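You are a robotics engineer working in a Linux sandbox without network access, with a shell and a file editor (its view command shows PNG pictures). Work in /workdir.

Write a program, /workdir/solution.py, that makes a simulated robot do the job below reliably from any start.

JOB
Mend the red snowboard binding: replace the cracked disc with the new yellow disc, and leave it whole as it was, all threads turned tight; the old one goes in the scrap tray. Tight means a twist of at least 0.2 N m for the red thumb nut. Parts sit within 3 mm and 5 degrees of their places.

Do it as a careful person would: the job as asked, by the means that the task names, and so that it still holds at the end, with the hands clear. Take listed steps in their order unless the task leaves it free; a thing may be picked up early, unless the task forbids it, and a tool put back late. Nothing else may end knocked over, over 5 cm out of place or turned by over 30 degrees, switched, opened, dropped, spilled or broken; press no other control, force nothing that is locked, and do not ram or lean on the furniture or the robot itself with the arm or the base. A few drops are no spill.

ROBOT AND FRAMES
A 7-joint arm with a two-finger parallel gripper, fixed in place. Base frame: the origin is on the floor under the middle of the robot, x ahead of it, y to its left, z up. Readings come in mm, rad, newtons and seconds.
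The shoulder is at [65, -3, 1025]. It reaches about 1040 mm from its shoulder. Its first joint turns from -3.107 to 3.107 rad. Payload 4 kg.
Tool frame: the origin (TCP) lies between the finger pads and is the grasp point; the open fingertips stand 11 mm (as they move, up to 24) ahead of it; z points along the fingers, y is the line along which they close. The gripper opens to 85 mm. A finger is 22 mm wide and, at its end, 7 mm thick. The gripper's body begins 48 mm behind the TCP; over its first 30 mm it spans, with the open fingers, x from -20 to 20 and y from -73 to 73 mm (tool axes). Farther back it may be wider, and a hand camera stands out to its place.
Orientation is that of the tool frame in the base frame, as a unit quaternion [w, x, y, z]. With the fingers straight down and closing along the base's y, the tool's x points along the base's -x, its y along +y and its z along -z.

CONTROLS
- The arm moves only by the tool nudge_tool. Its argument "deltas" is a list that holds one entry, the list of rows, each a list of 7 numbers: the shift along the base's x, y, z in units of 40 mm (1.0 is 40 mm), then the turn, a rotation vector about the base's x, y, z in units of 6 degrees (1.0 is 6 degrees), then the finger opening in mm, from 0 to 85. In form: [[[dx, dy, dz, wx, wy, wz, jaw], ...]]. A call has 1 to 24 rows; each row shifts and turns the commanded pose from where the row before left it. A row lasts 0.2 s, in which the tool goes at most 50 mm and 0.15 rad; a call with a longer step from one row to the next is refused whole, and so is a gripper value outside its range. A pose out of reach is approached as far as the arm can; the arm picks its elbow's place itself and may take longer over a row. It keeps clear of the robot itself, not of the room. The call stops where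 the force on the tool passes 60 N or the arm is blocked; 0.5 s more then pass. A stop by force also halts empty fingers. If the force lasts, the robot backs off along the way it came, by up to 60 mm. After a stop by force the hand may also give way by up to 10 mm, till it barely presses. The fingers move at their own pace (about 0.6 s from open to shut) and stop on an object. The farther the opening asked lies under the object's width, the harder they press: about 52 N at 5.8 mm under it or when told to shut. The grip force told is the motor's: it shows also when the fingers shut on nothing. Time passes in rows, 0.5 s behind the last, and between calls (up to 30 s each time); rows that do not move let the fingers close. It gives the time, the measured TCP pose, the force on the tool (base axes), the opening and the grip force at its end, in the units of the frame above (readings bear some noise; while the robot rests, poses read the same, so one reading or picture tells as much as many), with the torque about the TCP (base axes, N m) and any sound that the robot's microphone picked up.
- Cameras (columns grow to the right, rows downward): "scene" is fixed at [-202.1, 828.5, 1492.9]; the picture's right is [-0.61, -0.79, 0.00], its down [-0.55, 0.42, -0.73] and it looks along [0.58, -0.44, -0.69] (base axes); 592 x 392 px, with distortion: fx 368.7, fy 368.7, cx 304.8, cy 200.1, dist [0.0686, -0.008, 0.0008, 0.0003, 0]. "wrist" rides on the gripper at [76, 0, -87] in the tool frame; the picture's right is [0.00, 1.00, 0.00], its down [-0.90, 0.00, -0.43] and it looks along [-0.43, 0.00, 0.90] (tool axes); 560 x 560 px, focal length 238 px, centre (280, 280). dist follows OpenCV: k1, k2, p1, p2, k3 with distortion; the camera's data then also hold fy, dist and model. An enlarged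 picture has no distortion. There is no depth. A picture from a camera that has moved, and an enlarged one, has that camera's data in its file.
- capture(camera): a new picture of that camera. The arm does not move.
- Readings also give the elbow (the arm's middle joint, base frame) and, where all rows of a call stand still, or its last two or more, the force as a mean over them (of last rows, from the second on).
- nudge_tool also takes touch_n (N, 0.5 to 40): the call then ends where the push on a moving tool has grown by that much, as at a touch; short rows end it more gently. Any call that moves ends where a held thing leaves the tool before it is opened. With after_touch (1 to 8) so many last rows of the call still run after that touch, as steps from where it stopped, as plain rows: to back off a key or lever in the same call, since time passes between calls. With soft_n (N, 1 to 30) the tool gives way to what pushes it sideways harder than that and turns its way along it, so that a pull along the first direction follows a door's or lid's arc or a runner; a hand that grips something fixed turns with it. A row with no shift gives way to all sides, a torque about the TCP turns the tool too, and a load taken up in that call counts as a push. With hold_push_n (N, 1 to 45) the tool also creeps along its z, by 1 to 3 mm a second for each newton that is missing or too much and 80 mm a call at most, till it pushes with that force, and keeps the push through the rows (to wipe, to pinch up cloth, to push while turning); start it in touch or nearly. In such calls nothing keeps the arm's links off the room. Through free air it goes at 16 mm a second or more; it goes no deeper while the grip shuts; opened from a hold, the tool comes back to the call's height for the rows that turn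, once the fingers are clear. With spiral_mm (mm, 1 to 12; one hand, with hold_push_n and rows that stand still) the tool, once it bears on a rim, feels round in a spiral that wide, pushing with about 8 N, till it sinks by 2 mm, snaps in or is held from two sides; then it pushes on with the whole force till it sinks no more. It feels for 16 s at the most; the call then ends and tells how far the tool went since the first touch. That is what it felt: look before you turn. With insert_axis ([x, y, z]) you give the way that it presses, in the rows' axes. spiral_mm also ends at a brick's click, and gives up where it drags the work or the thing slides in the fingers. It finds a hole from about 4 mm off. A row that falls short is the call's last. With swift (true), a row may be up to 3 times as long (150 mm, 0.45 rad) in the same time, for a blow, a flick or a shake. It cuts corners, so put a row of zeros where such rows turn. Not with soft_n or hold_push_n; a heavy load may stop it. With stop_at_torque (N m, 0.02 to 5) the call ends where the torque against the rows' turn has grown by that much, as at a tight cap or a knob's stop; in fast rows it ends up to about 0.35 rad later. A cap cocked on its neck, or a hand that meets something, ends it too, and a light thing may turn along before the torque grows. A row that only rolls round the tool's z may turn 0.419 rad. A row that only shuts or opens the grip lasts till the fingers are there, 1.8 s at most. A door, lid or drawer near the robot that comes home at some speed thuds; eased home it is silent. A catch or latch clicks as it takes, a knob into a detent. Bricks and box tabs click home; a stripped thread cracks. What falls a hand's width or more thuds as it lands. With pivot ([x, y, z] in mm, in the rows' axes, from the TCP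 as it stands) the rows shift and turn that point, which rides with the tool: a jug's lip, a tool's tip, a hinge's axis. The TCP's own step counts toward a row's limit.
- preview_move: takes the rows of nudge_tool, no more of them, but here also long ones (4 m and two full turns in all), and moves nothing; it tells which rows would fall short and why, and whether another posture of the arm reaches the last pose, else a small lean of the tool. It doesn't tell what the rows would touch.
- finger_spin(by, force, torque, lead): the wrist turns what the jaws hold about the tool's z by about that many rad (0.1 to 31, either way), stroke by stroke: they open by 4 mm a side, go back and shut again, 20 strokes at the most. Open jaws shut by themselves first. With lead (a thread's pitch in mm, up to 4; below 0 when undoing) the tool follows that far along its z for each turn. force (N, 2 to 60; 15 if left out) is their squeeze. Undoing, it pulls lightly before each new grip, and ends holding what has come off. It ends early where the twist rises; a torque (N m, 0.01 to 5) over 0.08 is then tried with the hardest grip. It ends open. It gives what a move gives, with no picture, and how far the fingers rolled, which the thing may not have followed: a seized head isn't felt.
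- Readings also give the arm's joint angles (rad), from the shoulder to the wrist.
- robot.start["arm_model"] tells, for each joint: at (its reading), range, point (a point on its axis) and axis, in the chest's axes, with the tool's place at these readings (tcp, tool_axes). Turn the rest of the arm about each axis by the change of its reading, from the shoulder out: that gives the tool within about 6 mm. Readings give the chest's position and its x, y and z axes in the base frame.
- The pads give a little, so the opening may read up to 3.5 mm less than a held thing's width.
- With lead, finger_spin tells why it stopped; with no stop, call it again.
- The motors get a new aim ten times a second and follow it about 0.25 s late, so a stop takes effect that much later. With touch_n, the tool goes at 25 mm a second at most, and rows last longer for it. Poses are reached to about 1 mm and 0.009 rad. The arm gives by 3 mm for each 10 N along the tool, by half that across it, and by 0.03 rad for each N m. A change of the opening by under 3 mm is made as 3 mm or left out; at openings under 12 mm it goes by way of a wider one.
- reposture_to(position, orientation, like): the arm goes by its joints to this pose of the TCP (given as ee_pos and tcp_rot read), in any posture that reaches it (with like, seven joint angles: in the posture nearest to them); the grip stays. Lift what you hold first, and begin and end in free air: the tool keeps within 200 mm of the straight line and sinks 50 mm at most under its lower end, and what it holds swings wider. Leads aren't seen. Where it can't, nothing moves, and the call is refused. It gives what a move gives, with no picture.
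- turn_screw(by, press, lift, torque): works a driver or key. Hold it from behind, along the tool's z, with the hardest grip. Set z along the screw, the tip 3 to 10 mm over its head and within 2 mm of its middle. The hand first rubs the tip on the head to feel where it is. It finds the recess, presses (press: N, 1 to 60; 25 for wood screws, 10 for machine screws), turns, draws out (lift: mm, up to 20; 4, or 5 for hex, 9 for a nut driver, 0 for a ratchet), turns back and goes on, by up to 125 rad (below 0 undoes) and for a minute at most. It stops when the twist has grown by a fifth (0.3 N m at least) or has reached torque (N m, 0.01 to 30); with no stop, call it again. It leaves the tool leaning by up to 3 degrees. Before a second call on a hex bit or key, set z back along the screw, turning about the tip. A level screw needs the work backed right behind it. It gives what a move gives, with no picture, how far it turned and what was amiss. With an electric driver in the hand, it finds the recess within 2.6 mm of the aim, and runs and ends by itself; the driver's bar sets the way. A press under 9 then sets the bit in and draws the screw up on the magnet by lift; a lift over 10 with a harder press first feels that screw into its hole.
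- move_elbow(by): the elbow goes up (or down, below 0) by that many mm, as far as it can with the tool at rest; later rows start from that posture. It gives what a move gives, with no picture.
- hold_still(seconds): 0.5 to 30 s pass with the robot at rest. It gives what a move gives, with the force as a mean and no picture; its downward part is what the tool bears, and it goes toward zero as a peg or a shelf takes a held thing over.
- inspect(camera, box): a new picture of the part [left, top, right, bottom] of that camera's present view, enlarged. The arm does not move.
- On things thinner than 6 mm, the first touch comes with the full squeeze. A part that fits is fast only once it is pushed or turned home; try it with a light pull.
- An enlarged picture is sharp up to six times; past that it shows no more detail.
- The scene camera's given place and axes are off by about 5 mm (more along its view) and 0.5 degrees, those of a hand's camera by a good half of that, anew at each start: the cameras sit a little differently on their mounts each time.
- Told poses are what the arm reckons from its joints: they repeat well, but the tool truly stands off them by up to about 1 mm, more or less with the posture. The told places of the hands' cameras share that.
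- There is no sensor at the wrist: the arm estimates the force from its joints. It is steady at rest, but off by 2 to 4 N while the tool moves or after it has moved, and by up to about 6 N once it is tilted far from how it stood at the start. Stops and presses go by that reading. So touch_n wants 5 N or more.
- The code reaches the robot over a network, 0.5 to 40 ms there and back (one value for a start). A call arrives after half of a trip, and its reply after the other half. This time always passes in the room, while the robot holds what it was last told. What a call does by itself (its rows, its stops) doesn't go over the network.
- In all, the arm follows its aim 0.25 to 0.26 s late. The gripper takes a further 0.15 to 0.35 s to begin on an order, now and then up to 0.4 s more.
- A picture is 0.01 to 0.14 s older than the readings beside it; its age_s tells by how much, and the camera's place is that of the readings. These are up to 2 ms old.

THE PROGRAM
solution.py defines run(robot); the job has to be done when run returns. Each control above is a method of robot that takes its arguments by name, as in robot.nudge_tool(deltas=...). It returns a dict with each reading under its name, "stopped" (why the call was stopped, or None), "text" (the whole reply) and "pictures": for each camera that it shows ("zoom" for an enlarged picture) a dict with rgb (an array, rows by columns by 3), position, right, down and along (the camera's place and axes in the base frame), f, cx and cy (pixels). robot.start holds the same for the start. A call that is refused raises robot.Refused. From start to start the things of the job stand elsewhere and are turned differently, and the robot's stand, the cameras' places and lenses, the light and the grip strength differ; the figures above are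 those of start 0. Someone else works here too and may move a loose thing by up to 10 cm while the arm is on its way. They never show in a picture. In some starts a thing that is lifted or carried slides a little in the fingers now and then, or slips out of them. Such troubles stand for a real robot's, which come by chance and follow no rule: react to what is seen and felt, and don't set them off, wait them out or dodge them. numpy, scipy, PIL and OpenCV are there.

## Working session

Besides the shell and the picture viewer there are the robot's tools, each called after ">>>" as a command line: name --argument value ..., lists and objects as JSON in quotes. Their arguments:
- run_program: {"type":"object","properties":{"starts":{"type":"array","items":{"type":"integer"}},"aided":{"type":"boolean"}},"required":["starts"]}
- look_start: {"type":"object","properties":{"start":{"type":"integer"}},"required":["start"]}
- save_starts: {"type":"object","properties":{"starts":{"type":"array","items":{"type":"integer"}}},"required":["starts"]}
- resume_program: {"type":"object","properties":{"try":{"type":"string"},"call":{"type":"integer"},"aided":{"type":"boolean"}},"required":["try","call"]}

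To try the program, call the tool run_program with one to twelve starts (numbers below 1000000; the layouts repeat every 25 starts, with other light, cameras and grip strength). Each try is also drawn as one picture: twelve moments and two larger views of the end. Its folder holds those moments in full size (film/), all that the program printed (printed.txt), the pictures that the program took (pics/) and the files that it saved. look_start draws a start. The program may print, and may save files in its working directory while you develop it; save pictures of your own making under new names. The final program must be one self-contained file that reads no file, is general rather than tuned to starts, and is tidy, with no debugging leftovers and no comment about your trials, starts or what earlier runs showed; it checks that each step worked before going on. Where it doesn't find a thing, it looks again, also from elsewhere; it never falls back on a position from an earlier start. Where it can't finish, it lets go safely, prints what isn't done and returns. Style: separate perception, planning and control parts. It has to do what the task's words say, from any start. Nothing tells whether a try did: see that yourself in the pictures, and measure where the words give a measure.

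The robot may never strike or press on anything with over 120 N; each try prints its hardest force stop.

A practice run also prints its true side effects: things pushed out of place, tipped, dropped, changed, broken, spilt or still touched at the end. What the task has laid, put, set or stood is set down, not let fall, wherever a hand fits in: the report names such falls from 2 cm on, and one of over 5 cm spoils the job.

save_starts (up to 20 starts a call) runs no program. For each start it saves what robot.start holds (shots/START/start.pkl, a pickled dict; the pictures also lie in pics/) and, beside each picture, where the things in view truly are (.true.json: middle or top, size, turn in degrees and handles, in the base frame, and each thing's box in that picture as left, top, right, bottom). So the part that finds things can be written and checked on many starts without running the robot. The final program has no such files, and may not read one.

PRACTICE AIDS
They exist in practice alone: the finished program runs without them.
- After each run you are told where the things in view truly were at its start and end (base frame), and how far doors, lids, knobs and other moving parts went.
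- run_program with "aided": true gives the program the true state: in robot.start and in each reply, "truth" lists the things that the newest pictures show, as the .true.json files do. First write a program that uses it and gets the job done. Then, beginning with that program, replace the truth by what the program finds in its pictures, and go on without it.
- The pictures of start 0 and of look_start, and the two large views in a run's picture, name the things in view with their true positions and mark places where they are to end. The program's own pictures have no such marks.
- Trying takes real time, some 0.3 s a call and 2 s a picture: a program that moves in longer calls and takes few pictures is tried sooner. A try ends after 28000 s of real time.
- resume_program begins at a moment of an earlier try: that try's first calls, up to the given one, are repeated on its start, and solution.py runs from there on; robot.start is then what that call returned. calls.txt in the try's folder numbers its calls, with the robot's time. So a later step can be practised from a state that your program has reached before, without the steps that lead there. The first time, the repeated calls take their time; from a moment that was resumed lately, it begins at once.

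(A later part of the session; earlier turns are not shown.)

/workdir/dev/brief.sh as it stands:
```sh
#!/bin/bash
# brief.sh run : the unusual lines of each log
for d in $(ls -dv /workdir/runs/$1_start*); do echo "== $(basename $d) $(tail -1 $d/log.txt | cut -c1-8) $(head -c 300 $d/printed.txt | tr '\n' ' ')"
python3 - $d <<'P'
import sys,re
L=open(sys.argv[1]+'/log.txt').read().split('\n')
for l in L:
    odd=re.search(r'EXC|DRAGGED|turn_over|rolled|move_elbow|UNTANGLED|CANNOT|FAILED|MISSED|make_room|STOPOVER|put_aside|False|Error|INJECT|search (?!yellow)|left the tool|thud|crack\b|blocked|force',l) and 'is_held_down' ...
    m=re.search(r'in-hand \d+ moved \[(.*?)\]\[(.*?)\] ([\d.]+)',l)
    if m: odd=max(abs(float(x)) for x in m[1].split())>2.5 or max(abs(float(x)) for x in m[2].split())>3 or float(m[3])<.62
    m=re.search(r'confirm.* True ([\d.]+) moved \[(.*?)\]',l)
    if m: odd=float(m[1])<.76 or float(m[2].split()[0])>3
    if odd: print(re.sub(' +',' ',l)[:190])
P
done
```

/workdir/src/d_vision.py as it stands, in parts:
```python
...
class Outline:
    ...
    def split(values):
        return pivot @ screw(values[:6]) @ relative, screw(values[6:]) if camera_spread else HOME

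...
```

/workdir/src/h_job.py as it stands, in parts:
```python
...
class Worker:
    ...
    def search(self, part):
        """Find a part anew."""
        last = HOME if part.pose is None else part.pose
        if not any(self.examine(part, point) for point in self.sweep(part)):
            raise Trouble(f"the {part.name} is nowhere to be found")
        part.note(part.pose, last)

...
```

```bash
cd /workdir; cp -r src bak/src_035; dev/brief.sh 035 | cut -c1-170 | awk '/^==/{n=0} {n++; if(n<=22) print}'
```

```text
== 035_start1 [1197] c The binding is mended and the cracked disc lies in the scrap tray. real 3979 cpu 61 
[19] move_elbow {'by': 56.492955588773384} [ 86. 34. 32. 82. 3. 74. -106.]
[53] move_elbow {'by': 67.04082446109702} [ 42. 56. -19. 65. -30. 53. 92.]
[449] move_elbow {'by': 51.1729567966039} [ 32. 40. -24. 98. 7. 43. 79.]
[484] INJECT no thread
[484] INJECT no thread
[484] INJECT no thread
[484] turn_over
[530] rolled p=[-20.7 146.6 68.2] l=[-42. -36.] f=-50 F=[-1. 5. 1.] w=33.6 [ 109. 53. 15. 95. 49. 60. -139.] [0, 90]
[553] rolled p=[-19.2 146.6 66.8] l=[-42. -35.] f=-50 F=[-1. 4. 2.] w=33.6 [ 110. 53. 17. 95. 48. 59. -138.] [0, 180]
[559] screw_on FAILED
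[579] move_elbow {'by': 100.71568040504502} [ 40. 41. -21. 92. 18. 49. 145.]
[612] start_thread FAILED
[640] start_thread FAILED
[669] start_thread FAILED
[669] turn_over
[716] rolled p=[-17.3 147.6 67.7] l=[-42. -35.] f=-50 F=[-1. 5. 2.] w=33.6 [ 107. 53. 12. 94. 50. 62. -140.] [0, 90]
[739] rolled p=[-16. 147.8 67.9] l=[-42. -35.] f=-50 F=[-0. 5. 2.] w=33.6 [ 108. 53. 14. 94. 49. 61. -139.] [0, 0]
[745] screw_on FAILED
[766] move_elbow {'by': 91.1883610700956} [ 40. 41. -22. 93. 20. 48. 144.]
[904] ! fingers rolled: 0.017 | strokes: 2 | stopped: the twist at the wrist rose to the torque asked for
[1042] ! fingers rolled: 0.017 | strokes: 2 | stopped: the twist at the wrist rose to the torque asked for
== 035_start3 [1225] E Stopped: the thumb nut could not be brought to its place. Not done: tighten a thumb nut; see how the baseplate lies; click the footbed home; click 
[6] move_elbow {'by': 49.88643384277043} [-112. -11. -90. 86. -11. 94. -158.]
[19] UNTANGLED [ -3. 16. 2. 76. -1. 26. -159.] p=[ 247. -145. 502.7] l=[ -6. -62.] f=-165 F=[-1. 2. 0.] w=85.2
[35] move_elbow {'by': 79.24701528877858} [-21. 34. -27. 83. -6. 72. 109.]
[69] move_elbow {'by': 109.24444487032656} [ 8. 70. -17. 53. -55. 65. 114.]
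[444] move_elbow {'by': 37.955280232174914} [ 41. 55. -22. 67. 21. 61. -5.]
[484] move_elbow {'by': 51.24181663550053} [-17. 40. -21. 102. -10. 41. 98.]
[643] ! fingers rolled: 0.192 | strokes: 2 | stopped: the twist at the wrist rose to the torque asked for
[665] INJECT no thread
[665] INJECT no thread
[665] INJECT no thread
[665] turn_over
[684] move_elbow {'by': 88.75684557930103} [-16. 53. -16. 97. -48. 59. 140.]
[708] rolled p=[ -7.8 120. 67.3] l=[54. 10.] f=100 F=[-1. 1. 1.] w=34.5 [-17. 54. -18. 97. -47. 58. 140.] [90]
[708] INJECT left on edge
[714] confirm thumb nut 051 False 0.17 moved [4.2 3.8] [-12.3 130.6 29.6][ 0.1 -0.1 43.2] TRUTH-err [ 3.7 -2.7 -7.1] dyaw 29.3 tilt 0.0/90
[714] search thumb nut
[726] screw_on FAILED
[726] STOPOVER thumb nut [-15.4 141.5 40.5][ 90. -16.2 31.5] -> ('[130.8 24.7 -20. ][ 90. -16.2 31.5]', '[ 8.8 13. 5. ][ 87.1 -26.6 -26.6]', 4) 68s
[772] in-hand 057 moved [ 1.9 -0. -3. ][0. 1. 0.] 0.91
[783] STOPOVER thumb nut [129.3 25.2 -19.5][ 90.1 -16.3 31.4] -> ('[ -16.2 -115.3 12. ][ 90.1 -16.3 31.4]', '[ 8.8 13. 5. ][ 87.1 -26.6 -26.6]', 4) 81s
[838] STOPOVER thumb nut [ -18.4 -114.9 12.5][ 90.1 -16.5 31. ] -> ('[ 2. -155.6 12. ][ 81.5 -38.7 7.6]', '[ 8.8 13. 5. ][ 87.1 -26.6 -26.6]', 1) 89s
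== 035_start5 [754]    Stopped: the arm does not get where it has to go. Not done: tighten a thumb nut; tighten a thumb nut; see how the baseplate lies; click the footbed
[54] move_elbow {'by': 120.40086089333164} [ 51. 63. -22. 62. -42. 38. 92.]
[271] ! stopped in row 11: the held thing left the tool
[271] EXC in travel Slipped() p=[ 15.2 -45.2 69.3] l=[-0. 0.] f=107 F=[-2. -1. 3.] w=0.0
[273] search thumb nut
[286] move_elbow {'by': 40.054151756673235} [ 40. 46. -22. 70. 12. 62. 47.]
[492] move_elbow {'by': 27.841081767363676} [ 83. 64. -22. 46. 20. 63. 5.]
[532] move_elbow {'by': 74.25294393768542} [ 29. 54. -19. 76. -24. 56. 107.]
[535] in-hand 043 moved [-4.2 0.3 3.8][ 0.5 -1.4 0.8] 0.98
[586] INJECT no thread
[586] INJECT no thread
[586] INJECT no thread
[586] turn_over
[632] rolled p=[-19.6 146.2 67.1] l=[-42. -36.] f=-50 F=[-2. -4. 2.] w=34.4 [ 109. 64. 30. 71. 32. 61. -117.] [0, 90]
[632] INJECT left on edge
[638] confirm thumb nut 054 False 0.18 moved [4. 1.5] [-10.7 138.9 29.4][ 0. -0.1 7.9] TRUTH-err [-4.3 -0.4 -7. ] dyaw -30.8 tilt 0.0/90
[638] search thumb nut
[649] screw_on FAILED
[649] STOPOVER thumb nut [ -8.9 138.9 40.9][73.9 51.4 7.4] -> ('[-128.5 16.1 -20. ][ 70.1 -100.7 -122.5]', '[-5.9 14.6 5. ][88.8 17.3 17.3]', 8) 52s
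[709] confirm thumb nut 062 True 0.86 moved [3.8 0.1] [-126. 19. -19.6][ 70.1 -100.8 -122.3] TRUTH-err [-0.7 -0.2 0. ] dyaw 0.4 tilt 90.0/90
[709] STOPOVER thumb nut [-126. 19. -19.6][ 70.1 -100.8 -122.3] -> ('[-132. 20. -32.][ 0. 0. 30.]', '[-4.7 8.1 28.5][ 79.2 137.1 -16.8]', 52) 74s
[709] CANNOT TRAVEL [ 70. 34. 14. 111. -24. 30. -134.] p=[-136.5 16.2 39.5] l=[ 6. -6.] f=-140 F=[-2. -1. 0.] w=25.6 [-170.4 72.7 8. ][119.4 -56.3 77.7]
== 035_start10 [1006] c The binding is mended and the cracked disc lies in the scrap tray. real 3550 cpu 59 
[20] move_elbow {'by': 73.15556402349256} [ 76. 47. 29. 57. -1. 84. -103.]
[55] move_elbow {'by': 84.05145326799817} [ 45. 57. -16. 67. -49. 41. 95.]
[279] INJECT drop thumb nut p=[ 0.9 -113.9 68.4] l=[ 0. -0.] f=10 F=[ 2. -0. -1.] w=38.0
[279] EXC in set_down Slipped() p=[ 0.9 -113.9 68.4] l=[ 0. -0.] f=10 F=[ 2. -0. -1.] w=38.0
[281] search thumb nut
[561] move_elbow {'by': 58.85030198532806} [ 43. 52. -17. 68. 14. 62. 151.]
[687] ! fingers rolled: 0.017 | strokes: 2 | stopped: the twist at the wrist rose to the torque asked for
[716] move_elbow {'by': 26.92387909419554} [ 42. 46. -19. 81. 17. 55. 147.]
[832] ! fingers rolled: 0.017 | strokes: 2 | stopped: the twist at the wrist rose to the torque asked for
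== 035_start16 [1262] c The binding is mended and the cracked disc lies in the scrap tray. real 4289 cpu 67 
[21] move_elbow {'by': 47.456313956041214} [ 68. 34. 32. 82. 3. 73. -106.]
[498] move_elbow {'by': 93.2663358393944} [ 22. 41. -23. 93. 20. 48. 144.]
[619] ! fingers rolled: 0.017 | strokes: 2 | stopped: the twist at the wrist rose to the torque asked for
[641] INJECT no thread
[641] INJECT no thread
[641] INJECT no thread
[641] turn_over
[659] move_elbow {'by': 99.56867097213077} [ 9. 51. -14. 103. -51. 58. 145.]
[688] rolled p=[-10.7 121.5 67.3] l=[54. -9.] f=80 F=[-0. 1. 1.] w=34.4 [ 8. 52. -16. 102. -49. 57. 143.] [90]
[711] rolled p=[-10.7 121.3 67.1] l=[ 54. -10.] f=80 F=[-0. 1. 0.] w=33.6 [ 8. 51. -17. 103. -50. 57. 144.] [180]
[717] screw_on FAILED
[766] start_thread FAILED
[812] start_thread FAILED
[848] start_thread FAILED
[848] turn_over
[895] rolled p=[-12. 122.1 66.9] l=[ 54. -10.] f=80 F=[0. 1. 1.] w=33.6 [ 14. 50. -8. 103. -56. 61. 149.] [90]
[918] rolled p=[-11.7 121.7 67.8] l=[ 54. -10.] f=80 F=[0. 1. 1.] w=34.4 [ 14. 50. -8. 103. -55. 62. 148.] [0]
[924] screw_on FAILED
[1077] ! fingers rolled: 0.017 | strokes: 2 | stopped: the twist at the wrist rose to the torque asked for
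== 035_start17 [1006] c The binding is mended and the cracked disc lies in the scrap tray. real 3419 cpu 58 
[52] move_elbow {'by': 64.63727052437295} [ 43. 51. -15. 72. -50. 44. 96.]
[277] move_elbow {'by': 26.10998035330789} [ 31. 58. -22. 60. 20. 67. -4.]
[405] move_elbow {'by': 27.758468270684347} [ 27. 59. -20. 57. 18. 68. 2.]
[450] STOPOVER yellow disc [ 93.2 312.8 -32.2][ -0.4 0.2 -18.9] -> None 2s
[450] make_room yellow disc
[470] DRAGGED [101.5 329.7 -31.8][ -0.1 0.2 -18.8] TRUTH-err [-0.2 -0.5 -0. ] dyaw 0.5 tilt 0.2/0
[533] move_elbow {'by': 48.04109599590424} [ 43. 59. -21. 54. 19. 69. 150.]
[667] ! fingers rolled: 0.017 | strokes: 2 | stopped: the twist at the wrist rose to the torque asked for
[832] ! fingers rolled: 0.017 | strokes: 2 | stopped: the twist at the wrist rose to the torque asked for
== 035_start18 [1017] c The binding is mended and the cracked disc lies in the scrap tray. real 3521 cpu 59 
[52] move_elbow {'by': 121.68462500833202} [ 40. 50. -22. 75. -45. 41. 95.]
[274] move_elbow {'by': 28.003828144952138} [ 32. 57. -19. 61. 17. 65. -3.]
[447] STOPOVER yellow disc [ 72.6 332.5 -32.1][ -0.7 0.1 114.5] -> None 2s
[447] make_room yellow disc
[469] DRAGGED [101.9 331.6 -31.7][ -0.6 0.1 114.7] TRUTH-err [1. 0.8 1.2] dyaw -0.1 tilt 0.5/0
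[493] move_elbow {'by': 51.3335091754557} [ 32. 58. -18. 62. -11. 63. 99.]
[677] ! fingers rolled: 0.017 | strokes: 2 | stopped: the twist at the wrist rose to the torque asked for
[830] ! fingers rolled: 0.017 | strokes: 2 | stopped: the twist at the wrist rose to the torque asked for
== 035_start22 [240]    Stopped: the strap lies where the hand cannot take it. Not done: take off the highback; take off the footbed; note how the baseplate lies; take of
[114] ! stopped in row 12: the held thing left the tool
[114] EXC in travel Slipped() p=[ -47.8 -179.1 172.3] l=[23. -4.] f=62 F=[ 1. 1. -1.] w=0.0
[117] search highback
[130] STOPOVER highback [ -63.2 -146.5 83.7][-2.4 80.7 -2.8] -> ('[-12.7 -32.9 83.3][ 60.9 64.6 -76.1]', '[ 24.2 -62.5 36.8][141.8 0. 110.8]', 3) 8s
[130] make_room highback
[165] confirm strap 019 False 0.28 moved [21.5 21.7] [ 84.6 -183.8 -18.2][ 0.2 -0. -21.5] TRUTH-err [-202.7 3.3 53.6] dyaw 4.3 tilt 0.2/79
[165] search strap
[184] move_elbow {'by': 87.39389300594516} [ 10. 61. -22. 55. -35. 45. 83.]
[188] take False cost 12 p=[ 156.5 -224.7 149.3] l=[ 28. -42.] f=34 F=[-1. 2. -2.] w=85.2 goal [-97.2 20. -50.2][0. 0. 0.]
[188] STOPOVER strap [ 335.7 -166.8 5.9][ -3.2 -77. -3.6] -> None 3s
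[188] make_room strap
[222] confirm strap 024 False 0.69 moved [0.5 0.5] [ 335.9 -167.1 5.4][ -3. -76.6 -3.5] TRUTH-err [0.3 1.1 0.4] dyaw 0.8 tilt 77.0/79
[222] search strap
[228] move_elbow {'by': 64.28672753980878} [ 67. 64. 24. 54. 34. 43. -83.]
[236] move_elbow {'by': 88.4287288117192} [ 10. 61. -23. 55. -34. 45. 82.]
[240] EXC in drag Trouble('the strap lies where the hand cannot take it') p=[ 156. -225. 148.7] l=[ 28. -42.] f=34 F=[ 0. 2. -2.] w=85.2
== 035_start114 [1234] c The binding is mended and the cracked disc lies in the scrap tray. real 4177 cpu 365 
[19] move_elbow {'by': 54.82262653431445} [ 71. 47. 28. 58. 0. 84. -103.]
[51] move_elbow {'by': 109.9478111267557} [ 45. 63. -20. 62. -43. 38. 93.]
[447] move_elbow {'by': 31.400139590534053} [ 60. 72. -24. 37. 10. 48. 30.]
[471] move_elbow {'by': 47.91216220800737} [ 24. 54. -14. 73. -23. 62. 113.]
[648] ! fingers rolled: 0.017 | strokes: 2 | stopped: the twist at the wrist rose to the torque asked for
[677] move_elbow {'by': 28.919414113935147} [ 37. 47. -19. 81. 17. 56. 147.]
[814] ! fingers rolled: 0.017 | strokes: 2 | stopped: the twist at the wrist rose to the torque asked for
[926] ! heard: thud
[932] confirm strap 064 False 0.0 moved [0. 0.] [ 105.4 -160.3 -18.2][0. 0.1 0.1] TRUTH-err [136.7 1.9 22. ] dyaw 13.4 tilt 0.1/77
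[932] search strap
[986] move_elbow {'by': 26.25973632524415} [ 23. 61. -20. 45. -33. 53. 77.]
[1072] take False cost 7 p=[-47.3 -16.7 195.8] l=[-4. -4.] f=-53 F=[-0. 0. 1.] w=84.8 goal [ 0.3 -0.2 -0.2][ 0. -0.1 0. ]
[1072] STOPOVER strap [-125.4 -130.7 60.6][-25.9 97.2 -60. ] -> ('[-21.3 -58.6 42. ][ 63.7 110. -117.6]', '[-62.5 -9.2 88.2][48.3 94.8 94.8]', 2) 6s
[1107] confirm strap 080 False 0.1 moved [4.2 3.8] [-123.8 -130.4 60.7][-22.8 98.8 -62.7] TRUTH-err [ 4.7 33.1 60.4] dyaw -14.8 tilt 94.2/77
[1107] search strap
[1120] take False cost 2 p=[ -30.3 -156.5 162.4] l=[ 3. -4.] f=39 F=[-0. 0. 0.] w=85.2 goal [-21.3 -58.6 42. ][ 63.7 110. -117.6]
[1120] STOPOVER strap [-111.8 -151. -32.3][ 9. 75.7 -10.7] -> ('[ 2.5 -89.9 -18.2][ 0. 0. 60.]', '[-54.3 59.2 55.8][-142.8 7.7 -96.3]', 4) 6s
[1167] in-hand 086 moved [ 4. 0.7 -4.2][-0.5 -5.1 -0.3] 0.84
[1174] move_elbow {'by': 32.04338333330617} [ -7. 65. -13. 92. -60. 74. 143.]
[1183] confirm strap 088 False 0.64 moved [1.2 1.9] [ 3.6 -90.8 -17.1][ 0.1 -0.9 58.3] TRUTH-err [ 0.7 2.3 -2.1] dyaw 1.3 tilt 0.0/0
== 035_start117 [1186] c The binding is mended and the cracked disc lies in the scrap tray. real 4016 cpu 121 
[17] move_elbow {'by': 29.0148227629859} [ 72. 57. 34. 38. -8. 94. -99.]
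[52] move_elbow {'by': 67.87742551655293} [ 42. 51. -18. 72. -47. 42. 94.]
[123] confirm highback 016 False 0.04 moved [2.4 3.5] [-150.9 -153.6 -30. ][-0.1 0. -3.6] TRUTH-err [-54.7 0.8 18.7] dyaw 4.9 tilt 0.1/81
[128] confirm highback 017 False 0.03 moved [3.3 2.3] [-151.1 -160.4 -30.1][-0.1 -0. -2.3] TRUTH-err [-54.7 0.8 18.7] dyaw 4.9 tilt 0.1/81
[128] search highback
[139] set_down FAILED p=[ -7.5 -137.5 175.2] l=[ 4. -4.] f=47 F=[ 1. 1. -0.] w=85.2
[139] STOPOVER highback [-116.2 -156.8 83.9][ 6.7 80.5 -1.3] -> ('[-14. -34.9 83.3][ 67.6 57.2 -74.6]', '[25.8 62.5 40.8][155.9 0. 90. ]', 2) 7s
[199] STOPOVER highback [-14.1 -35.1 83.4][ 67.5 57.3 -74.7] -> ('[-152.7 -160. -35.5][0. 0. 0.]', '[ 48.8 -62. 65.3][-18.2 167.1 1.9]', 6) 5s
[216] move_elbow {'by': 25.540823013270085} [ 1. 71. -15. 69. -45. 83. 155.]
[240] move_elbow {'by': 38.75866175536751} [ 42. 39. 26. 95. -34. 45. -118.]
[619] STOPOVER yellow disc [ 92.2 313.4 -32.2][ -0.4 0.2 -18.8] -> None 2s
[619] make_room yellow disc
[645] DRAGGED [101.8 330.3 -31.7][ -0.2 0.2 -18.8] TRUTH-err [ 0.3 -0.5 0.4] dyaw 0.1 tilt 0.3/0
[707] move_elbow {'by': 67.14379260640868} [ 44. 58. -20. 55. 19. 68. 150.]
[833] ! fingers rolled: 0.017 | strokes: 2 | stopped: the twist at the wrist rose to the torque asked for
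[1000] ! fingers rolled: 0.017 | strokes: 2 | stopped: the twist at the wrist rose to the torque asked for
[1032] in-hand 073 moved [-0.5 0. 9.9][0.3 4.4 0.1] 0.95
== 035_start118 [1059]   Stopped: the thumb nut is nowhere to be found. Not done: tighten a thumb nut; see how the baseplate lies; click the footbed home; click the highb
[20] move_elbow {'by': 36.399765440491734} [ 71. 56. 31. 39. -5. 94. -100.]
[53] move_elbow {'by': 80.61965985589154} [ 43. 50. -18. 75. -48. 42. 97.]
[279] move_elbow {'by': 30.15208226830657} [ 32. 57. -21. 62. 19. 64. -5.]
[452] STOPOVER yellow disc [ 70.3 332.8 -32.3][ 0.3 0.3 114.8] -> None 3s
[452] make_room yellow disc
[472] DRAGGED [100.2 340.7 -32. ][ -0. -0.1 114.7] TRUTH-err [ 0.2 1. -0.1] dyaw -0.5 tilt 0.1/0
[493] move_elbow {'by': 54.17973841522364} [ 31. 58. -20. 62. -10. 63. 97.]
[660] ! fingers rolled: 0.017 | strokes: 2 | stopped: the twist at the wrist rose to the torque asked for
[670] confirm thumb nut 048 False 0.0 moved [0. 0.] [ -0.1 -183.9 0.2][-0.1 0. 0.6] 
[670] search thumb nut
[683] move_elbow {'by': 55.16433152709129} [ 21. 56. -17. 68. -48. 42. 95.]
[769] move_elbow {'by': 36.31692794137765} [ 88. 78. 33. 30. 16. 48. -71.]
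[776] move_elbow {'by': 40.126834403176744} [ 36. 78. -52. 35. 8. 47. 63.]
[824] move_elbow {'by': 48.38085714211382} [ 32. 77. -58. 34. 15. 51. 59.]
[881] move_elbow {'by': 116.56868273243462} [ 17. 57. -23. 67. -41. 39. 91.]
[920] move_elbow {'by': 50.719157554125005} [ 85. 77. 38. 27. 8. 53. -67.]
[1009] move_elbow {'by': 35.279551576796095} [ 37. 68. -20. 40. -32. 50. 77.]
[1059] EXC in search Trouble('the thumb nut is nowhere to be found') p=[202.5 70.2 134.8] l=[ 41. -29.] f=55 F=[-1. -1. -0.] w=85.2
== 035_start122 [980] co The binding is mended and the cracked disc lies in the scrap tray. real 3365 cpu 53 
[480] move_elbow {'by': 83.49803271035982} [ 31. 58. -18. 62. -12. 63. 98.]
[659] ! fingers rolled: 0.017 | strokes: 2 | stopped: the twist at the wrist rose to the torque asked for
[817] ! fingers rolled: 0.192 | strokes: 2 | stopped: the twist at the wrist rose to the torque asked for
```

View /workdir/runs/035_start22/film.png

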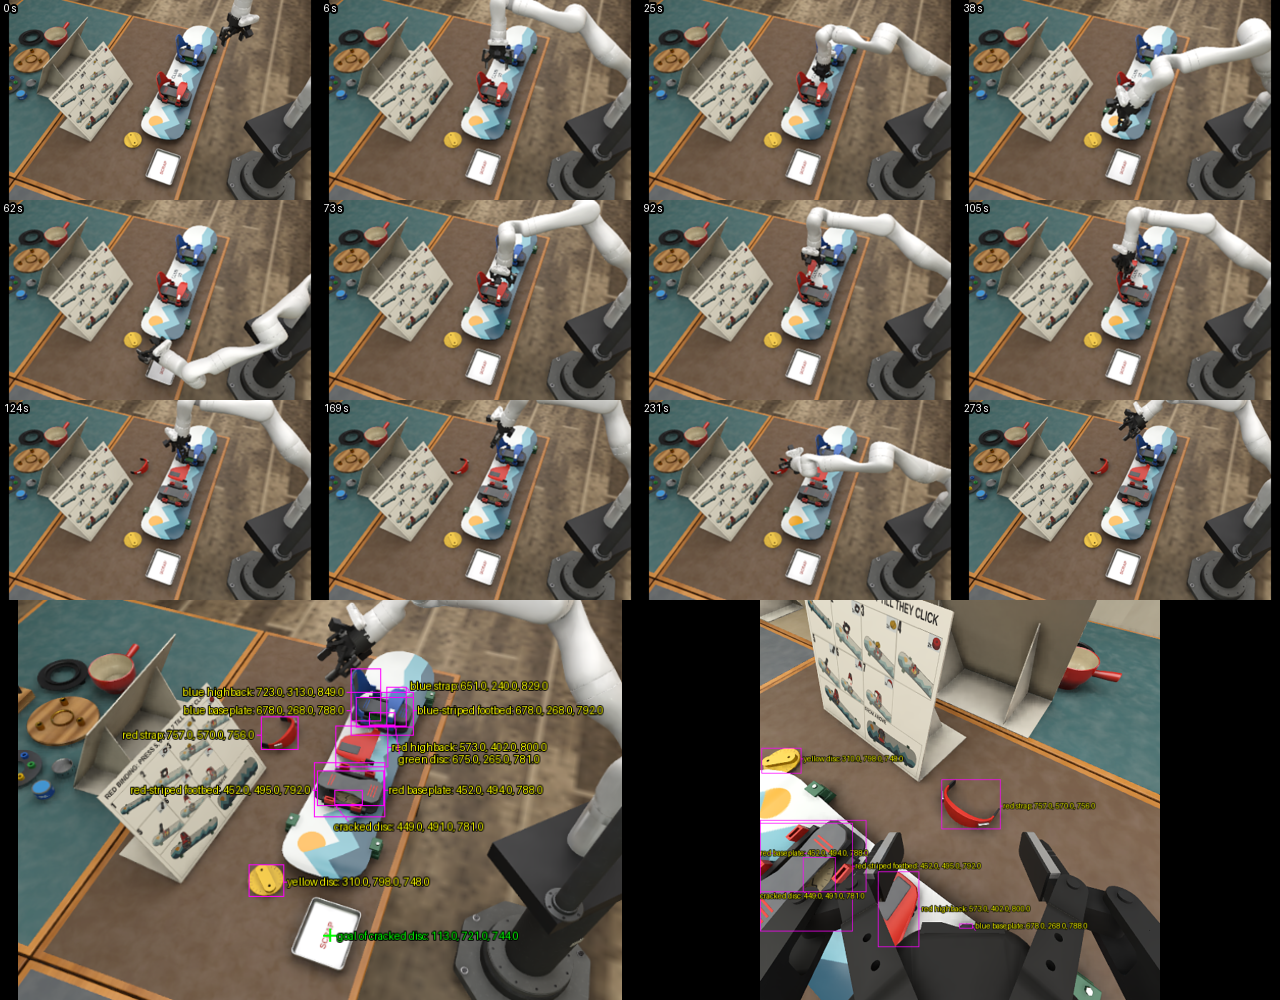

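```bash
cd /workdir; f(){ sed 's/  */ /g' | cut -c1-190; }; echo 22; awk -F'[][]' '$2>=98 && $2<=131' runs/035_start22/log.txt | f; echo 117; awk -F'[][]' '$2>=98 && $2<=139' runs/035_start117/log.txt | f; echo 114; awk -F'[][]' '$2>=868 && $2<=935' runs/035_start114/log.txt | f
```

```text
22
[105] feel 1.0 p=[ 89. -36.2 111.8] l=[23. -5.] f=62 F=[ 0. 1. -0.] w=30.0
[107] take True cost 10 p=[ 89. -36.9 112. ] l=[23. -5.] f=62 F=[ 1. -1. 0.] w=6.0 goal [-152.7 -160. -35.5][0. 0. 0.]
[108] in-hand 013 moved [-0.3 0. 0.2][0.1 0. 0. ] 0.93
[110] ! heard: pop
[111] in-hand 014 moved [-0. -0.1 0. ][-0.1 -0.1 0.1] 0.93
[111] load [ 0. 0.7 18.6][-0.1 -0.1 -0.2] TRUTH-err [-0.1 0.6 -0.2] dyaw -0.1 tilt 0.1/0
[114] ! stopped in row 12: the held thing left the tool
[114] EXC in travel Slipped() p=[ -47.8 -179.1 172.3] l=[23. -4.] f=62 F=[ 1. 1. -1.] w=0.0
[117] let go p=[ -51.4 -196.2 214.4] l=[23. -4.] f=62 F=[-0. 0. -1.] w=30.0
[117] search highback
[121] spots 015 [[21.0, -151.0, -10.0], [249.0, -160.0, -10.0], [315.0, 126.0, -10.0]]
[130] recognise 016 [ 18. -151. 5.] [ 110.4 -168.7 -64.6][ -0.1 -0.1 170.3] 0.16 7s
[130] recognise 017 [ 18. -151. 5.] [ -63.2 -146.5 83.7][-2.4 80.7 -2.8] 0.89 9s
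[130] recognise 018 [ 18. -151. 5.] [ -63.2 -146.5 83.7][-2.4 80.7 -2.8] 0.89 5s
[130] found [ -63.2 -146.5 83.7][-2.4 80.7 -2.8] TRUTH-err [-0. 0.7 0.5] dyaw -19.0 tilt 80.7/81
[130] STOPOVER highback [ -63.2 -146.5 83.7][-2.4 80.7 -2.8] -> ('[-12.7 -32.9 83.3][ 60.9 64.6 -76.1]', '[ 24.2 -62.5 36.8][141.8 0. 110.8]', 3) 8s
[130] make_room highback
[130] bring strap
117
[102] feel 0.3 p=[ 89.4 -36.5 112.8] l=[23. -5.] f=62 F=[ 1. 1. -1.] w=29.9
[104] take True cost 10 p=[ 89.1 -36.9 111.2] l=[24. -5.] f=62 F=[-2. 3. -3.] w=6.0 goal [-152.7 -160. -35.5][0. 0. 0.]
[105] in-hand 013 moved [0.1 0.3 0.3][0.1 0. 0.1] 0.92
[108] ! heard: pop
[108] in-hand 014 moved [ 0. -0. 0.1][-0. -0.3 0. ] 0.91
[108] load [ 0.4 -0.4 19.6][-0.3 -0. -0. ] TRUTH-err [-0.4 0.1 -0.7] dyaw -0.1 tilt 0.3/0
[113] in-hand 015 moved [0.1 0. 0.1][-0.1 0. -0.2] 0.94
[113] load [-152.1 -159.7 11.2][ 0. -0.3 0. ] TRUTH-err [-0.5 0.3 -0.7] dyaw -0.0 tilt 0.3/0
[116] feel 1.2 p=[ -63.2 -197.3 82.7] l=[24. -5.] f=62 F=[ 1. 2. -2.] w=5.6
[117] ! stopped in row 3: F touch
[117] feel 11.5 p=[ -63.1 -197.3 81.3] l=[24. -5.] f=62 F=[ 0. 0. -2.] w=5.6
[118] ! stopped in row 3: F touch
[118] feel 11.5 p=[ -62.9 -196.8 81.3] l=[24. -5.] f=62 F=[ 0. 0. -1.] w=5.6
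[120] ! stopped in row 3: F touch
[120] feel 11.5 p=[ -63.2 -196.9 81.3] l=[24. -5.] f=62 F=[-0. 1. -3.] w=5.6
[122] let go p=[ -67.4 -215.6 122.5] l=[24. -5.] f=62 F=[ 1. 1. -1.] w=29.9
[123] confirm highback 016 False 0.04 moved [2.4 3.5] [-150.9 -153.6 -30. ][-0.1 0. -3.6] TRUTH-err [-54.7 0.8 18.7] dyaw 4.9 tilt 0.1/81
[128] confirm highback 017 False 0.03 moved [3.3 2.3] [-151.1 -160.4 -30.1][-0.1 -0. -2.3] TRUTH-err [-54.7 0.8 18.7] dyaw 4.9 tilt 0.1/81
[128] search highback
[130] spots 018 [[-28.0, -159.0, -10.0], [260.0, 98.0, -10.0]]
[139] recognise 019 [ -29. -160. 5.] [ 57.4 -186.6 -65.2][ 0. -0.2 163. ] 0.19 7s
[139] recognise 020 [ -29. -160. 5.] [-116.2 -156.8 83.9][ 6.7 80.5 -1.3] 0.94 8s
[139] recognise 021 [ -29. -160. 5.] [-116.2 -156.8 83.9][ 6.7 80.5 -1.3] 0.94 5s
[139] found [-116.2 -156.8 83.9][ 6.7 80.5 -1.3] TRUTH-err [0.1 0.2 0.2] dyaw 23.0 tilt 80.8/81
[139] set_down FAILED p=[ -7.5 -137.5 175.2] l=[ 4. -4.] f=47 F=[ 1. 1. -0.] w=85.2
[139] STOPOVER highback [-116.2 -156.8 83.9][ 6.7 80.5 -1.3] -> ('[-14. -34.9 83.3][ 67.6 57.2 -74.6]', '[25.8 62.5 40.8][155.9 0. 90. ]', 2) 7s
114
[868] let go p=[ 6.5 0.5 75.6] l=[-0. -0.] f=-0 F=[-0. 1. 0.] w=74.0
[868] click_home True
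[868] bring highback
[878] confirm highback 059 True 0.93 moved [0.6 0.2] [-153.7 -160.6 -35. ][0. 0.2 0.1] TRUTH-err [-0.6 0.3 -1.8] dyaw 0.4 tilt 0.2/0
[887] feel 1.3 p=[ -64.9 -197. 76.4] l=[23. -4.] f=62 F=[-1. 0. 2.] w=30.4
[889] take True cost 7 p=[ -64.7 -197. 76.6] l=[23. -4.] f=62 F=[-1. 0. 2.] w=6.0 goal [ 0.3 -0.2 -0.2][ 0. -0.1 0. ]
[891] in-hand 060 moved [ 0.4 -0.4 -0.4][0.1 0.2 0.1] 0.94
[891] load [-153.7 -160.3 -22.1][0.1 0.1 0. ] TRUTH-err [-0.7 0.5 -0.9] dyaw 0.3 tilt 0.1/0
[896] in-hand 061 moved [-0. -0.2 -0.4][-0.1 -0.1 0.2] 0.93
[896] load [-0.9 0.2 60.1][-0. 0. -0.2] TRUTH-err [-0.1 0.4 -0.5] dyaw 0.1 tilt 0.1/0
[899] feel 1.9 p=[ 88.4 -37. 128.1] l=[23. -4.] f=62 F=[-0. 1. 2.] w=6.0
[904] in-hand 062 moved [-0.1 -0.1 1.1][ 0.2 0. -0.2] 0.9
[904] load [-0.3 0.4 18.1][-0.1 0.2 0. ] TRUTH-err [-0.7 0.9 -1.7] dyaw 0.3 tilt 0.2/0
[905] feel 0.6 p=[ 88.9 -37.9 130.9] l=[23. -4.] f=62 F=[-0. 1. 1.] w=6.0
[911] in-hand 063 moved [-0. -0. -0.6][-0.1 -0. 0.2] 0.91
[911] load [ 0.6 0. 19.2][-0.1 -0.1 -0.2] TRUTH-err [-0.2 0.3 -1.2] dyaw 0.1 tilt 0.1/0
[914] ! stopped in row 7: F touch
[914] feel 6.1 p=[ 89.3 -36.9 112.4] l=[23. -5.] f=62 F=[-1. -0. 3.] w=6.0
[914] lower_into True p=[ 89.3 -36.9 112.4] l=[23. -5.] f=62 F=[-1. -0. 3.] w=6.0
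[917] ! heard: snap
[920] press True p=[ 89. -37.1 111.2] l=[23. -5.] f=62 F=[3. 2. 5.] w=6.0
[923] let go p=[ 83.6 -57.9 151.4] l=[23. -5.] f=62 F=[-1. -0. -0.] w=29.9
[923] click_home True
[923] bring strap
[926] ! heard: thud
[932] confirm strap 064 False 0.0 moved [0. 0.] [ 105.4 -160.3 -18.2][0. 0.1 0.1] TRUTH-err [136.7 1.9 22. ] dyaw 13.4 tilt 0.1/77
[932] search strap
```

View /workdir/runs/035_start114/film.png

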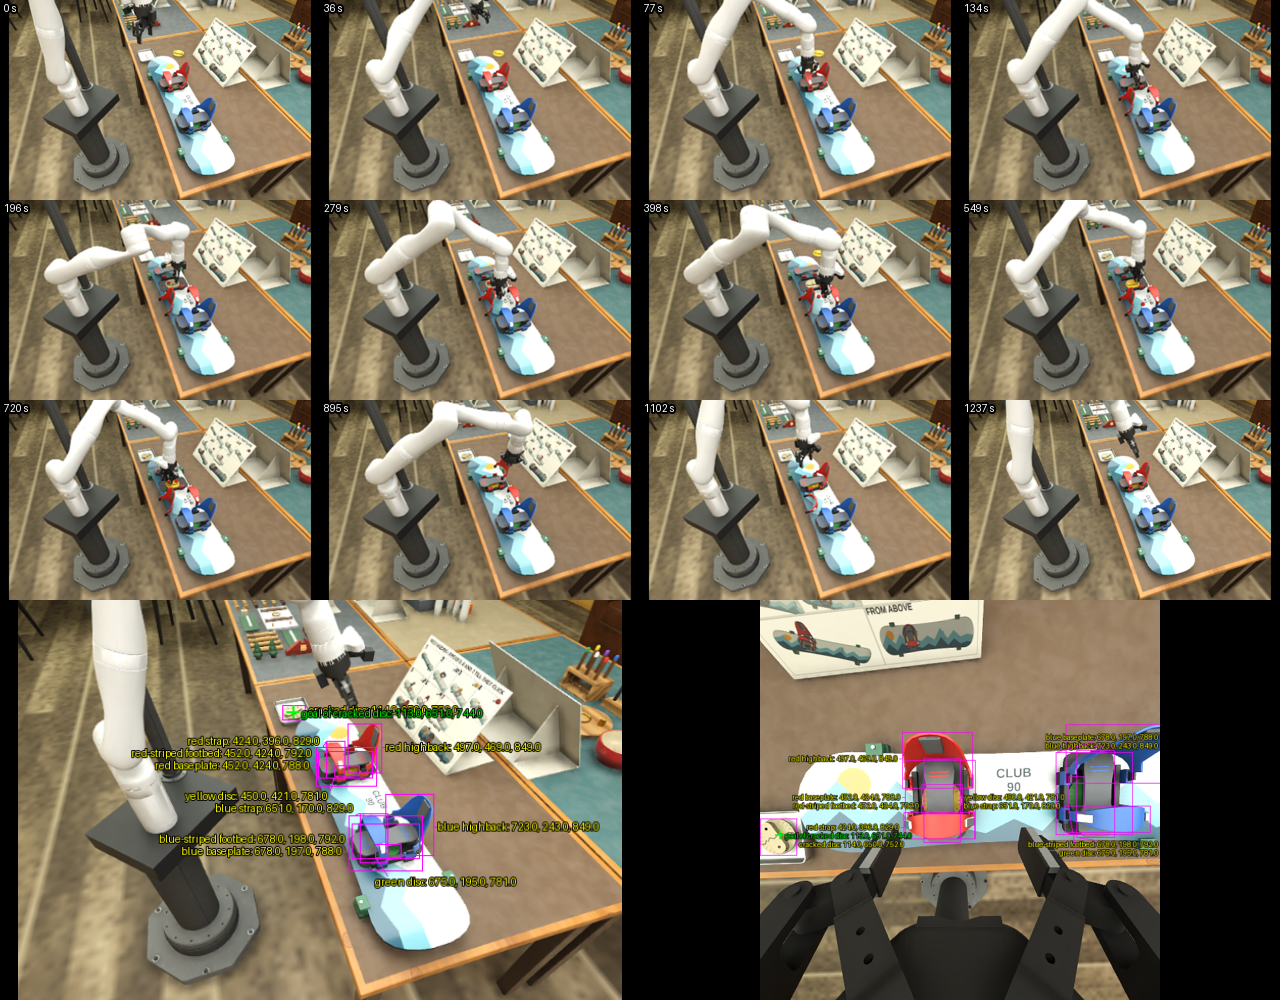

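```bash
cd /workdir; ls runs/035_start117 | head -50 | tr '\n' ' '; grep calibrate runs/035_start117/log.txt runs/035_start17/log.txt | cut -c1-200; for d in runs/02[36]_* runs/035_*; do awk '/bring highback/{f++} f==1 && /stopped in row/{g=1;next} g&&/feel/{print FILENAME, $0; exit}' $d/log.txt | sed 's/  */ /g' | cut -c6-80; done | awk '{print $1,$4,$5,$6,$7,$8}' | tr '\n' ';'; python3 - <<'E'
import cv2,numpy as np
a=cv2.imread('/workdir/runs/035_start117/015_hand.jpg'); b=cv2.imread('/workdir/runs/035_start117/020_rec.jpg')
cv2.imwrite('/workdir/pics/m.png',np.hstack([a,b]))
E
```

```text
001_spots.jpg 001_spots.pkl 002_rec.jpg 002_rec.pkl 003_cal.jpg 003_cal.pkl 004_cal.jpg 004_cal.pkl 005_spots.jpg 005_spots.pkl 006_rec.jpg 006_rec.pkl 007_spots.jpg 007_spots.pkl 008_rec.jpg 008_rec.pkl 009_hand.jpg 009_hand.pkl 010_hand.jpg 010_hand.pkl 011_hand.jpg 011_hand.pkl 012_conf.jpg 012_conf.pkl 013_hand.jpg 013_hand.pkl 014_hand.jpg 014_hand.pkl 015_hand.jpg 015_hand.pkl 016_conf.jpg 016_conf.pkl 017_conf.jpg 017_conf.pkl 018_spots.jpg 018_spots.pkl 019_rec.jpg 019_rec.pkl 020_rec.jpg 020_rec.pkl 021_rec.jpg 021_rec.pkl 022_conf.jpg 022_conf.pkl 023_hand.jpg 023_hand.pkl 024_hand.jpg 024_hand.pkl 025_conf.jpg 025_conf.pkl runs/035_start117/log.txt:[20] calibrate 003 [ 0.3 -1.3 2. ][-0. -0. -0.] 0.95 post [-622.  -73.  254.] z 771.09 TRUTH-err [ 0.1  0.1 -0.5] dyaw -0.0 tilt 0.0/0
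runs/035_start117/log.txt:[27] calibrate 004 [0. 0. 0.2][-0. -0. 0.] 0.96 post [-622.  -73.  254.] z 771.31 TRUTH-err [ 0.1  0.1 -0.3] dyaw -0.0 tilt 0.0/0
runs/035_start17/log.txt:[20] calibrate 003 [-0.  0.5 -0. ][ 0. -0. -0.1] 0.96 post [-622.  -70.  254.] z 770.94 TRUTH-err [-0.2  0.4 -0.6] dyaw 0.2 tilt 0.0/0
runs/035_start17/log.txt:[28] calibrate 004 [0. 0. 0.1][ 0. -0. -0.] 0.96 post [-622.  -70.  254.] z 771.08 TRUTH-err [-0.2  0.4 -0.5] dyaw 0.2 tilt 0.0/0
023_start0/log.txt 6.5 p=[ -64. -196.1 77.1];023_start1/log.txt 7.1 p=[ -63.9 -196.8 76.9];023_start3/log.txt 6.9 p=[ -63.4 -197.6 77.1];023_start37/log.txt 6.7 p=[ -63.5 -197. 77.6];023_start5/log.txt 6.8 p=[ -64.6 -198. 78.5];023_start54/log.txt 6.3 p=[ -63.6 -197.1 76.5];023_start77/log.txt 6.6 p=[ -64.4 -196.4 77.2];023_start79/log.txt 6.6 p=[ -64. -197.2 76.8];023_start81/log.txt 6.9 p=[ -63.6 -197.3 78.;023_start86/log.txt 6.7 p=[ -63.8 -196.6 77.5];023_start9/log.txt 6.1 p=[ -64. -197.7 77.5];026_start0/log.txt 6.7 p=[ -64. -196.4 77.4];026_start102/log.txt 7.5 p=[ -63.7 -196.8 78.5];026_start103/log.txt 6.7 p=[ -63.5 -197.1 77.5];026_start105/log.txt 7.2 p=[ -64.4 -196.5 77.7];026_start107/log.txt 6.8 p=[ -62.3 -195.3 77.;026_start110/log.txt 7.1 p=[ -63.7 -195.8 77.1];026_start111/log.txt 6.3 p=[ -63.7 -198.4 77.;026_start112/log.txt 6.6 p=[ -63.4 -196.8 77.;026_start54/log.txt 6.4 p=[ -63.7 -196.1 77.7];026_start79/log.txt 6.7 p=[ -63.7 -196.7 77.1];026_start81/log.txt 7.0 p=[ -62.5 -197.8 77.5];026_start83/log.txt 7.2 p=[ -64.2 -196.5 77.4];035_start1/log.txt 6.8 p=[ -64. -196.3 77.7];035_start10/log.txt 5.5 p=[ -62.9 -196.5 76.9];035_start114/log.txt 6.7 p=[ -63.9 -198.1 77.4];035_start117/log.txt 11.5 p=[ -63.1 -197.3 81.3];035_start118/log.txt 7.0 p=[ -63.5 -196.9 76.9];035_start122/log.txt 6.6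 p=[ -63.7 -196.7 77.;035_start16/log.txt 6.7 p=[ -65. -197.2 77.1];035_start17/log.txt 6.5 p=[ -62.9 -197.3 77.;035_start18/log.txt 6.8 p=[ -64. -196. 77.1];035_start3/log.txt 6.9 p=[ -63.3 -197.1 77.9];035_start5/log.txt 6.6 p=[ -63. -196.8 77.3];
```

View /workdir/pics/m.png

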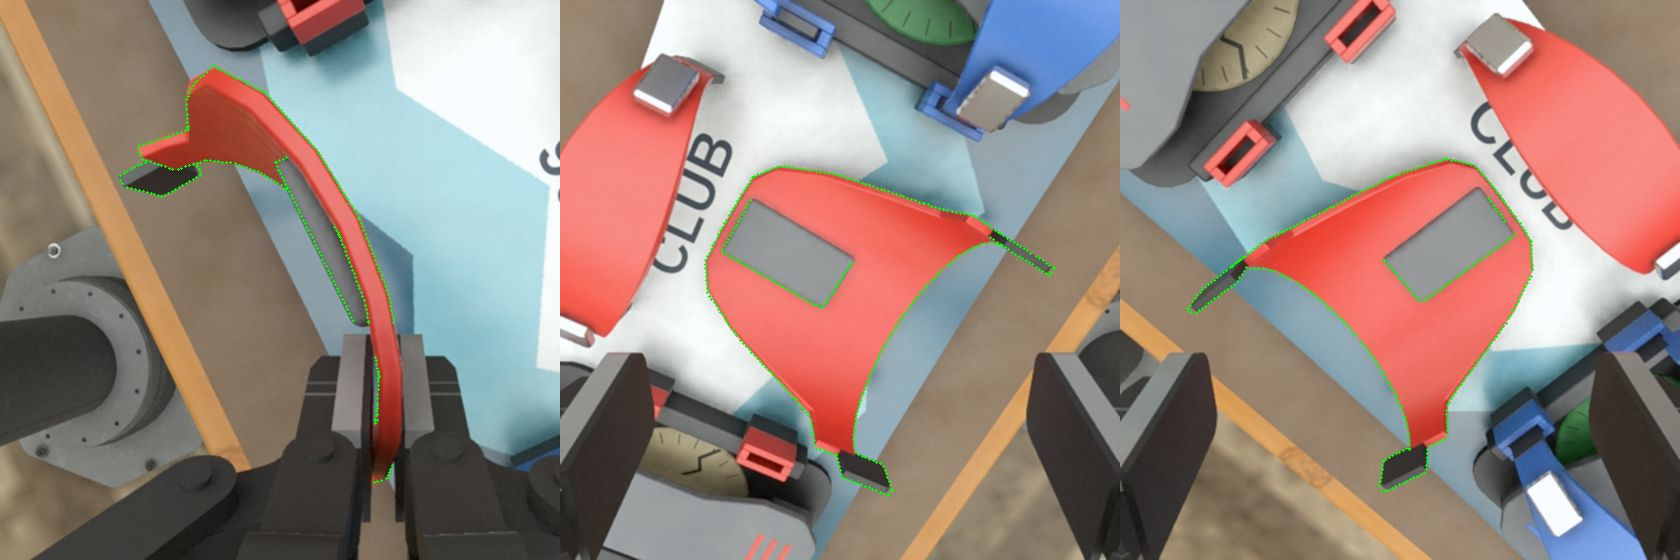

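```bash
cd /workdir; cat > dev/t30.py <<'E'
import glob,re
n=0
for d in sorted(glob.glob('/workdir/runs/0[1-9]*_start*/log.txt')):
    run=d.split('/')[-2]
    if int(run[:3])<18 or int(run[:3]) in(28,30,31,32,34): continue
    L=open(d).read().split('\n'); part=''; ev=[]; n+=1; inj=False; prev=''
    for i,l in enumerate(L):
        m=re.search(r'\] +bring (.*)',l)
        if m: part=m[1]; fresh=True
        if 'INJECT' in l: inj=True
        if 'left the tool' in l:
            p=re.search(r'p=\[(.*?)\]',L[i+1]); f=next((re.search(r'found (\[.*?\]).*tilt (\S+)',x) for x in L[i:] if 'found' in x),None)
            ev.append(f"slip {part}@{l.split(']')[0][1:]} tcp[{p and ' '.join(str(round(float(v))) for v in p[1].split())}]->{f and ([round(float(v)) for v in f[1][1:-1].split()],f[2])}")
        m=re.search(r'confirm (.*?) \d+ (True|False) [\d.]+ moved \[ *([\d.]+).*?(TRUTH-err \[(.*?)\].*tilt \S+/(\S+))?$',l)
        if m and not inj and (m[2]=='False' or float(m[3])>8) and ('bring' in prev or 'tray' in m[1]): ev.append(f"moved? {m[1]}@{l.split(']')[0][1:]} {m[5] and [-round(float(v)) for v in m[5].split()]} tilt {m[6]}")
        if not l.split(']',1)[-1].strip().startswith(('!','move_elbow','sag')): prev=l
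    out=open(d.replace('log.txt','printed.txt')).read()[:60].split('\n')[0]
    if ev: print(run,'inj'*inj,'OK' if 'mended' in out else out[9:50],'|',' ; '.join(ev))
print(n)
E
python3 dev/t30.py | cut -c1-260
```

```text
019_start0  OK | slip yellow disc@431 tcp[177 -4 56]->([191, -18, -32], '0.2/0') ; moved? highback@825 [-8, -26, 1] tilt 0
019_start11  OK | moved? highback@826 [-17, -72, 2] tilt 0
019_start2  OK | moved? highback@874 [0, 0, 1] tilt 0
019_start35  OK | moved? highback@844 [0, 0, 1] tilt 0
019_start37  the thumb nut lies where the hand cannot  | moved? thumb nut@463 None tilt None
019_start6  OK | moved? highback@862 [-19, -79, 0] tilt 1
019_start8  OK | moved? highback@823 [1, 0, 1] tilt 0
020_start37  the thumb nut lies where the hand cannot  | moved? thumb nut@615 None tilt None
020_start5  OK | slip cracked disc@400 tcp[0 0 60]->([0, 0, 0], '0.3/0')
020_start54  the thumb nut lies where the hand cannot  | moved? thumb nut@612 None tilt None
020_start60  OK | slip thumb nut@634 tcp[-10 -88 78]->([-9, -104, 0], '0.1/0')
020_start62  OK | slip thumb nut@482 tcp[6 -114 72]->([6, -115, 1], '0.1/0')
022_start0 inj time limit. Not done: click the strap hom | slip cracked disc@698 tcp[-24 129 76]->([-14, 81, 32], '4.1/5') ; slip yellow disc@771 tcp[155 -1 55]->([183, -1, -32], '0.1/0')
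022_start37  OK | slip cracked disc@414 tcp[0 0 55]->([0, 0, 1], '0.2/0')
022_start7 inj time limit. Not done: click the strap hom | slip yellow disc@630 tcp[175 118 66]->([176, 154, -31], '0.3/0')
023_start0  the strap lies where the hand cannot take | slip thumb nut@263 tcp[20 -28 68]->([20, -16, 17], '43.5/44') ; moved? thumb nut@562 [-1, -65, 0] tilt 0
023_start3 inj OK | slip cracked disc@451 tcp[0 0 56]->([0, 0, 0], '0.1/0') ; slip cracked disc@488 tcp[-1 0 57]->([0, 0, 1], '0.3/0')
023_start54  OK | moved? highback@948 [-18, -5, 1] tilt 0
023_start79  the thumb nut lies where the hand cannot  | slip yellow disc@446 tcp[180 320 66]->([188, 314, -32], '0.3/0')
026_start107  OK | moved? yellow disc@445 [2, -58, 0] tilt 0
026_start112  OK | slip thumb nut@389 tcp[-1 -175 98]->([-8, -155, 0], '0.2/0')
026_start79  OK | slip thumb nut@419 tcp[-19 -44 96]->([-25, -31, 8], '0.1/0') ; slip thumb nut@591 tcp[1 -116 83]->([2, -119, 0], '0.2/0') ; moved? footbed@902 [7, 30, 0] tilt 0
035_start114  OK | moved? strap@932 [-137, -2, -22] tilt 77
035_start118  the thumb nut is nowhere to be found. Not | moved? thumb nut@670 None tilt None
035_start22  the strap lies where the hand cannot take | slip highback@114 tcp[-48 -179 172]->([-63, -146, 84], '80.7/81') ; moved? strap@165 [203, -3, -54] tilt 79
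035_start5 inj the arm does not get where it has to go.  | slip thumb nut@271 tcp[15 -45 69]->([17, -37, 13], '22.5/24')
92
```

```bash
cd /workdir; awk -F'[][]' '$2>=669 && $2<=770' runs/035_start118/log.txt | sed 's/  */ /g' | cut -c1-150 | head -24; python3 - <<'E'
import cv2,numpy as np,glob
F=sorted(glob.glob('/workdir/runs/035_start118/*.jpg')); F=[f for f in F if 'spots' in f and int(f.split('/')[-1][:3])>=48][:2]+[f for f in F if 'rec' in f and int(f.split('/')[-1][:3])>=49][1:2]
print(F); cv2.imwrite('/workdir/pics/m.png',cv2.resize(np.hstack([cv2.imread(f) for f in F]),None,fx=.75,fy=.75))
E
```

```text
[670] confirm thumb nut 048 False 0.0 moved [0. 0.] [ -0.1 -183.9 0.2][-0.1 0. 0.6] 
[670] search thumb nut
[673] spots 049 [[203.0, -2.0, -10.0], [334.0, 75.0, -10.0]]
[683] move_elbow {'by': 55.16433152709129} [ 21. 56. -17. 68. -48. 42. 95.]
[686] recognise 050 [203. -2. -10.] [203.5 -11.2 2.2][ 0. -0.1 35.3] 0.32 5s
[686] recognise 051 [203. -2. -10.] [194. -8.4 -1.9][ 2. 80.7 -32.4] 0.25 6s
[686] recognise 052 [203. -2. -10.] [187.8 -11.1 7.6][-70.7 57.8 -95.5] 0.35 4s
[720] spots 053 [[68.0, -179.0, -10.0], [208.0, -3.0, -10.0]]
[731] recognise 054 [ 62. -179. 5.] [ 67.7 -189.2 15. ][0. 0. 8.5] 0.0 4s
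[731] recognise 055 [ 62. -179. 5.] [ 59. -189.3 14.4][-113.6 -8.2 -129.3] 0.0 5s
[731] recognise 056 [ 62. -179. 5.] [ 59.2 -188.4 12.5][-104.9 7.6 -121.8] 0.0 5s
[764] spots 057 [[241.0, 232.0, -10.0], [297.0, 218.0, -10.0]]
[769] move_elbow {'by': 36.31692794137765} [ 88. 78. 33. 30. 16. 48. -71.]
['/workdir/runs/035_start118/049_spots.jpg', '/workdir/runs/035_start118/053_spots.jpg', '/workdir/runs/035_start118/051_rec.jpg']
```

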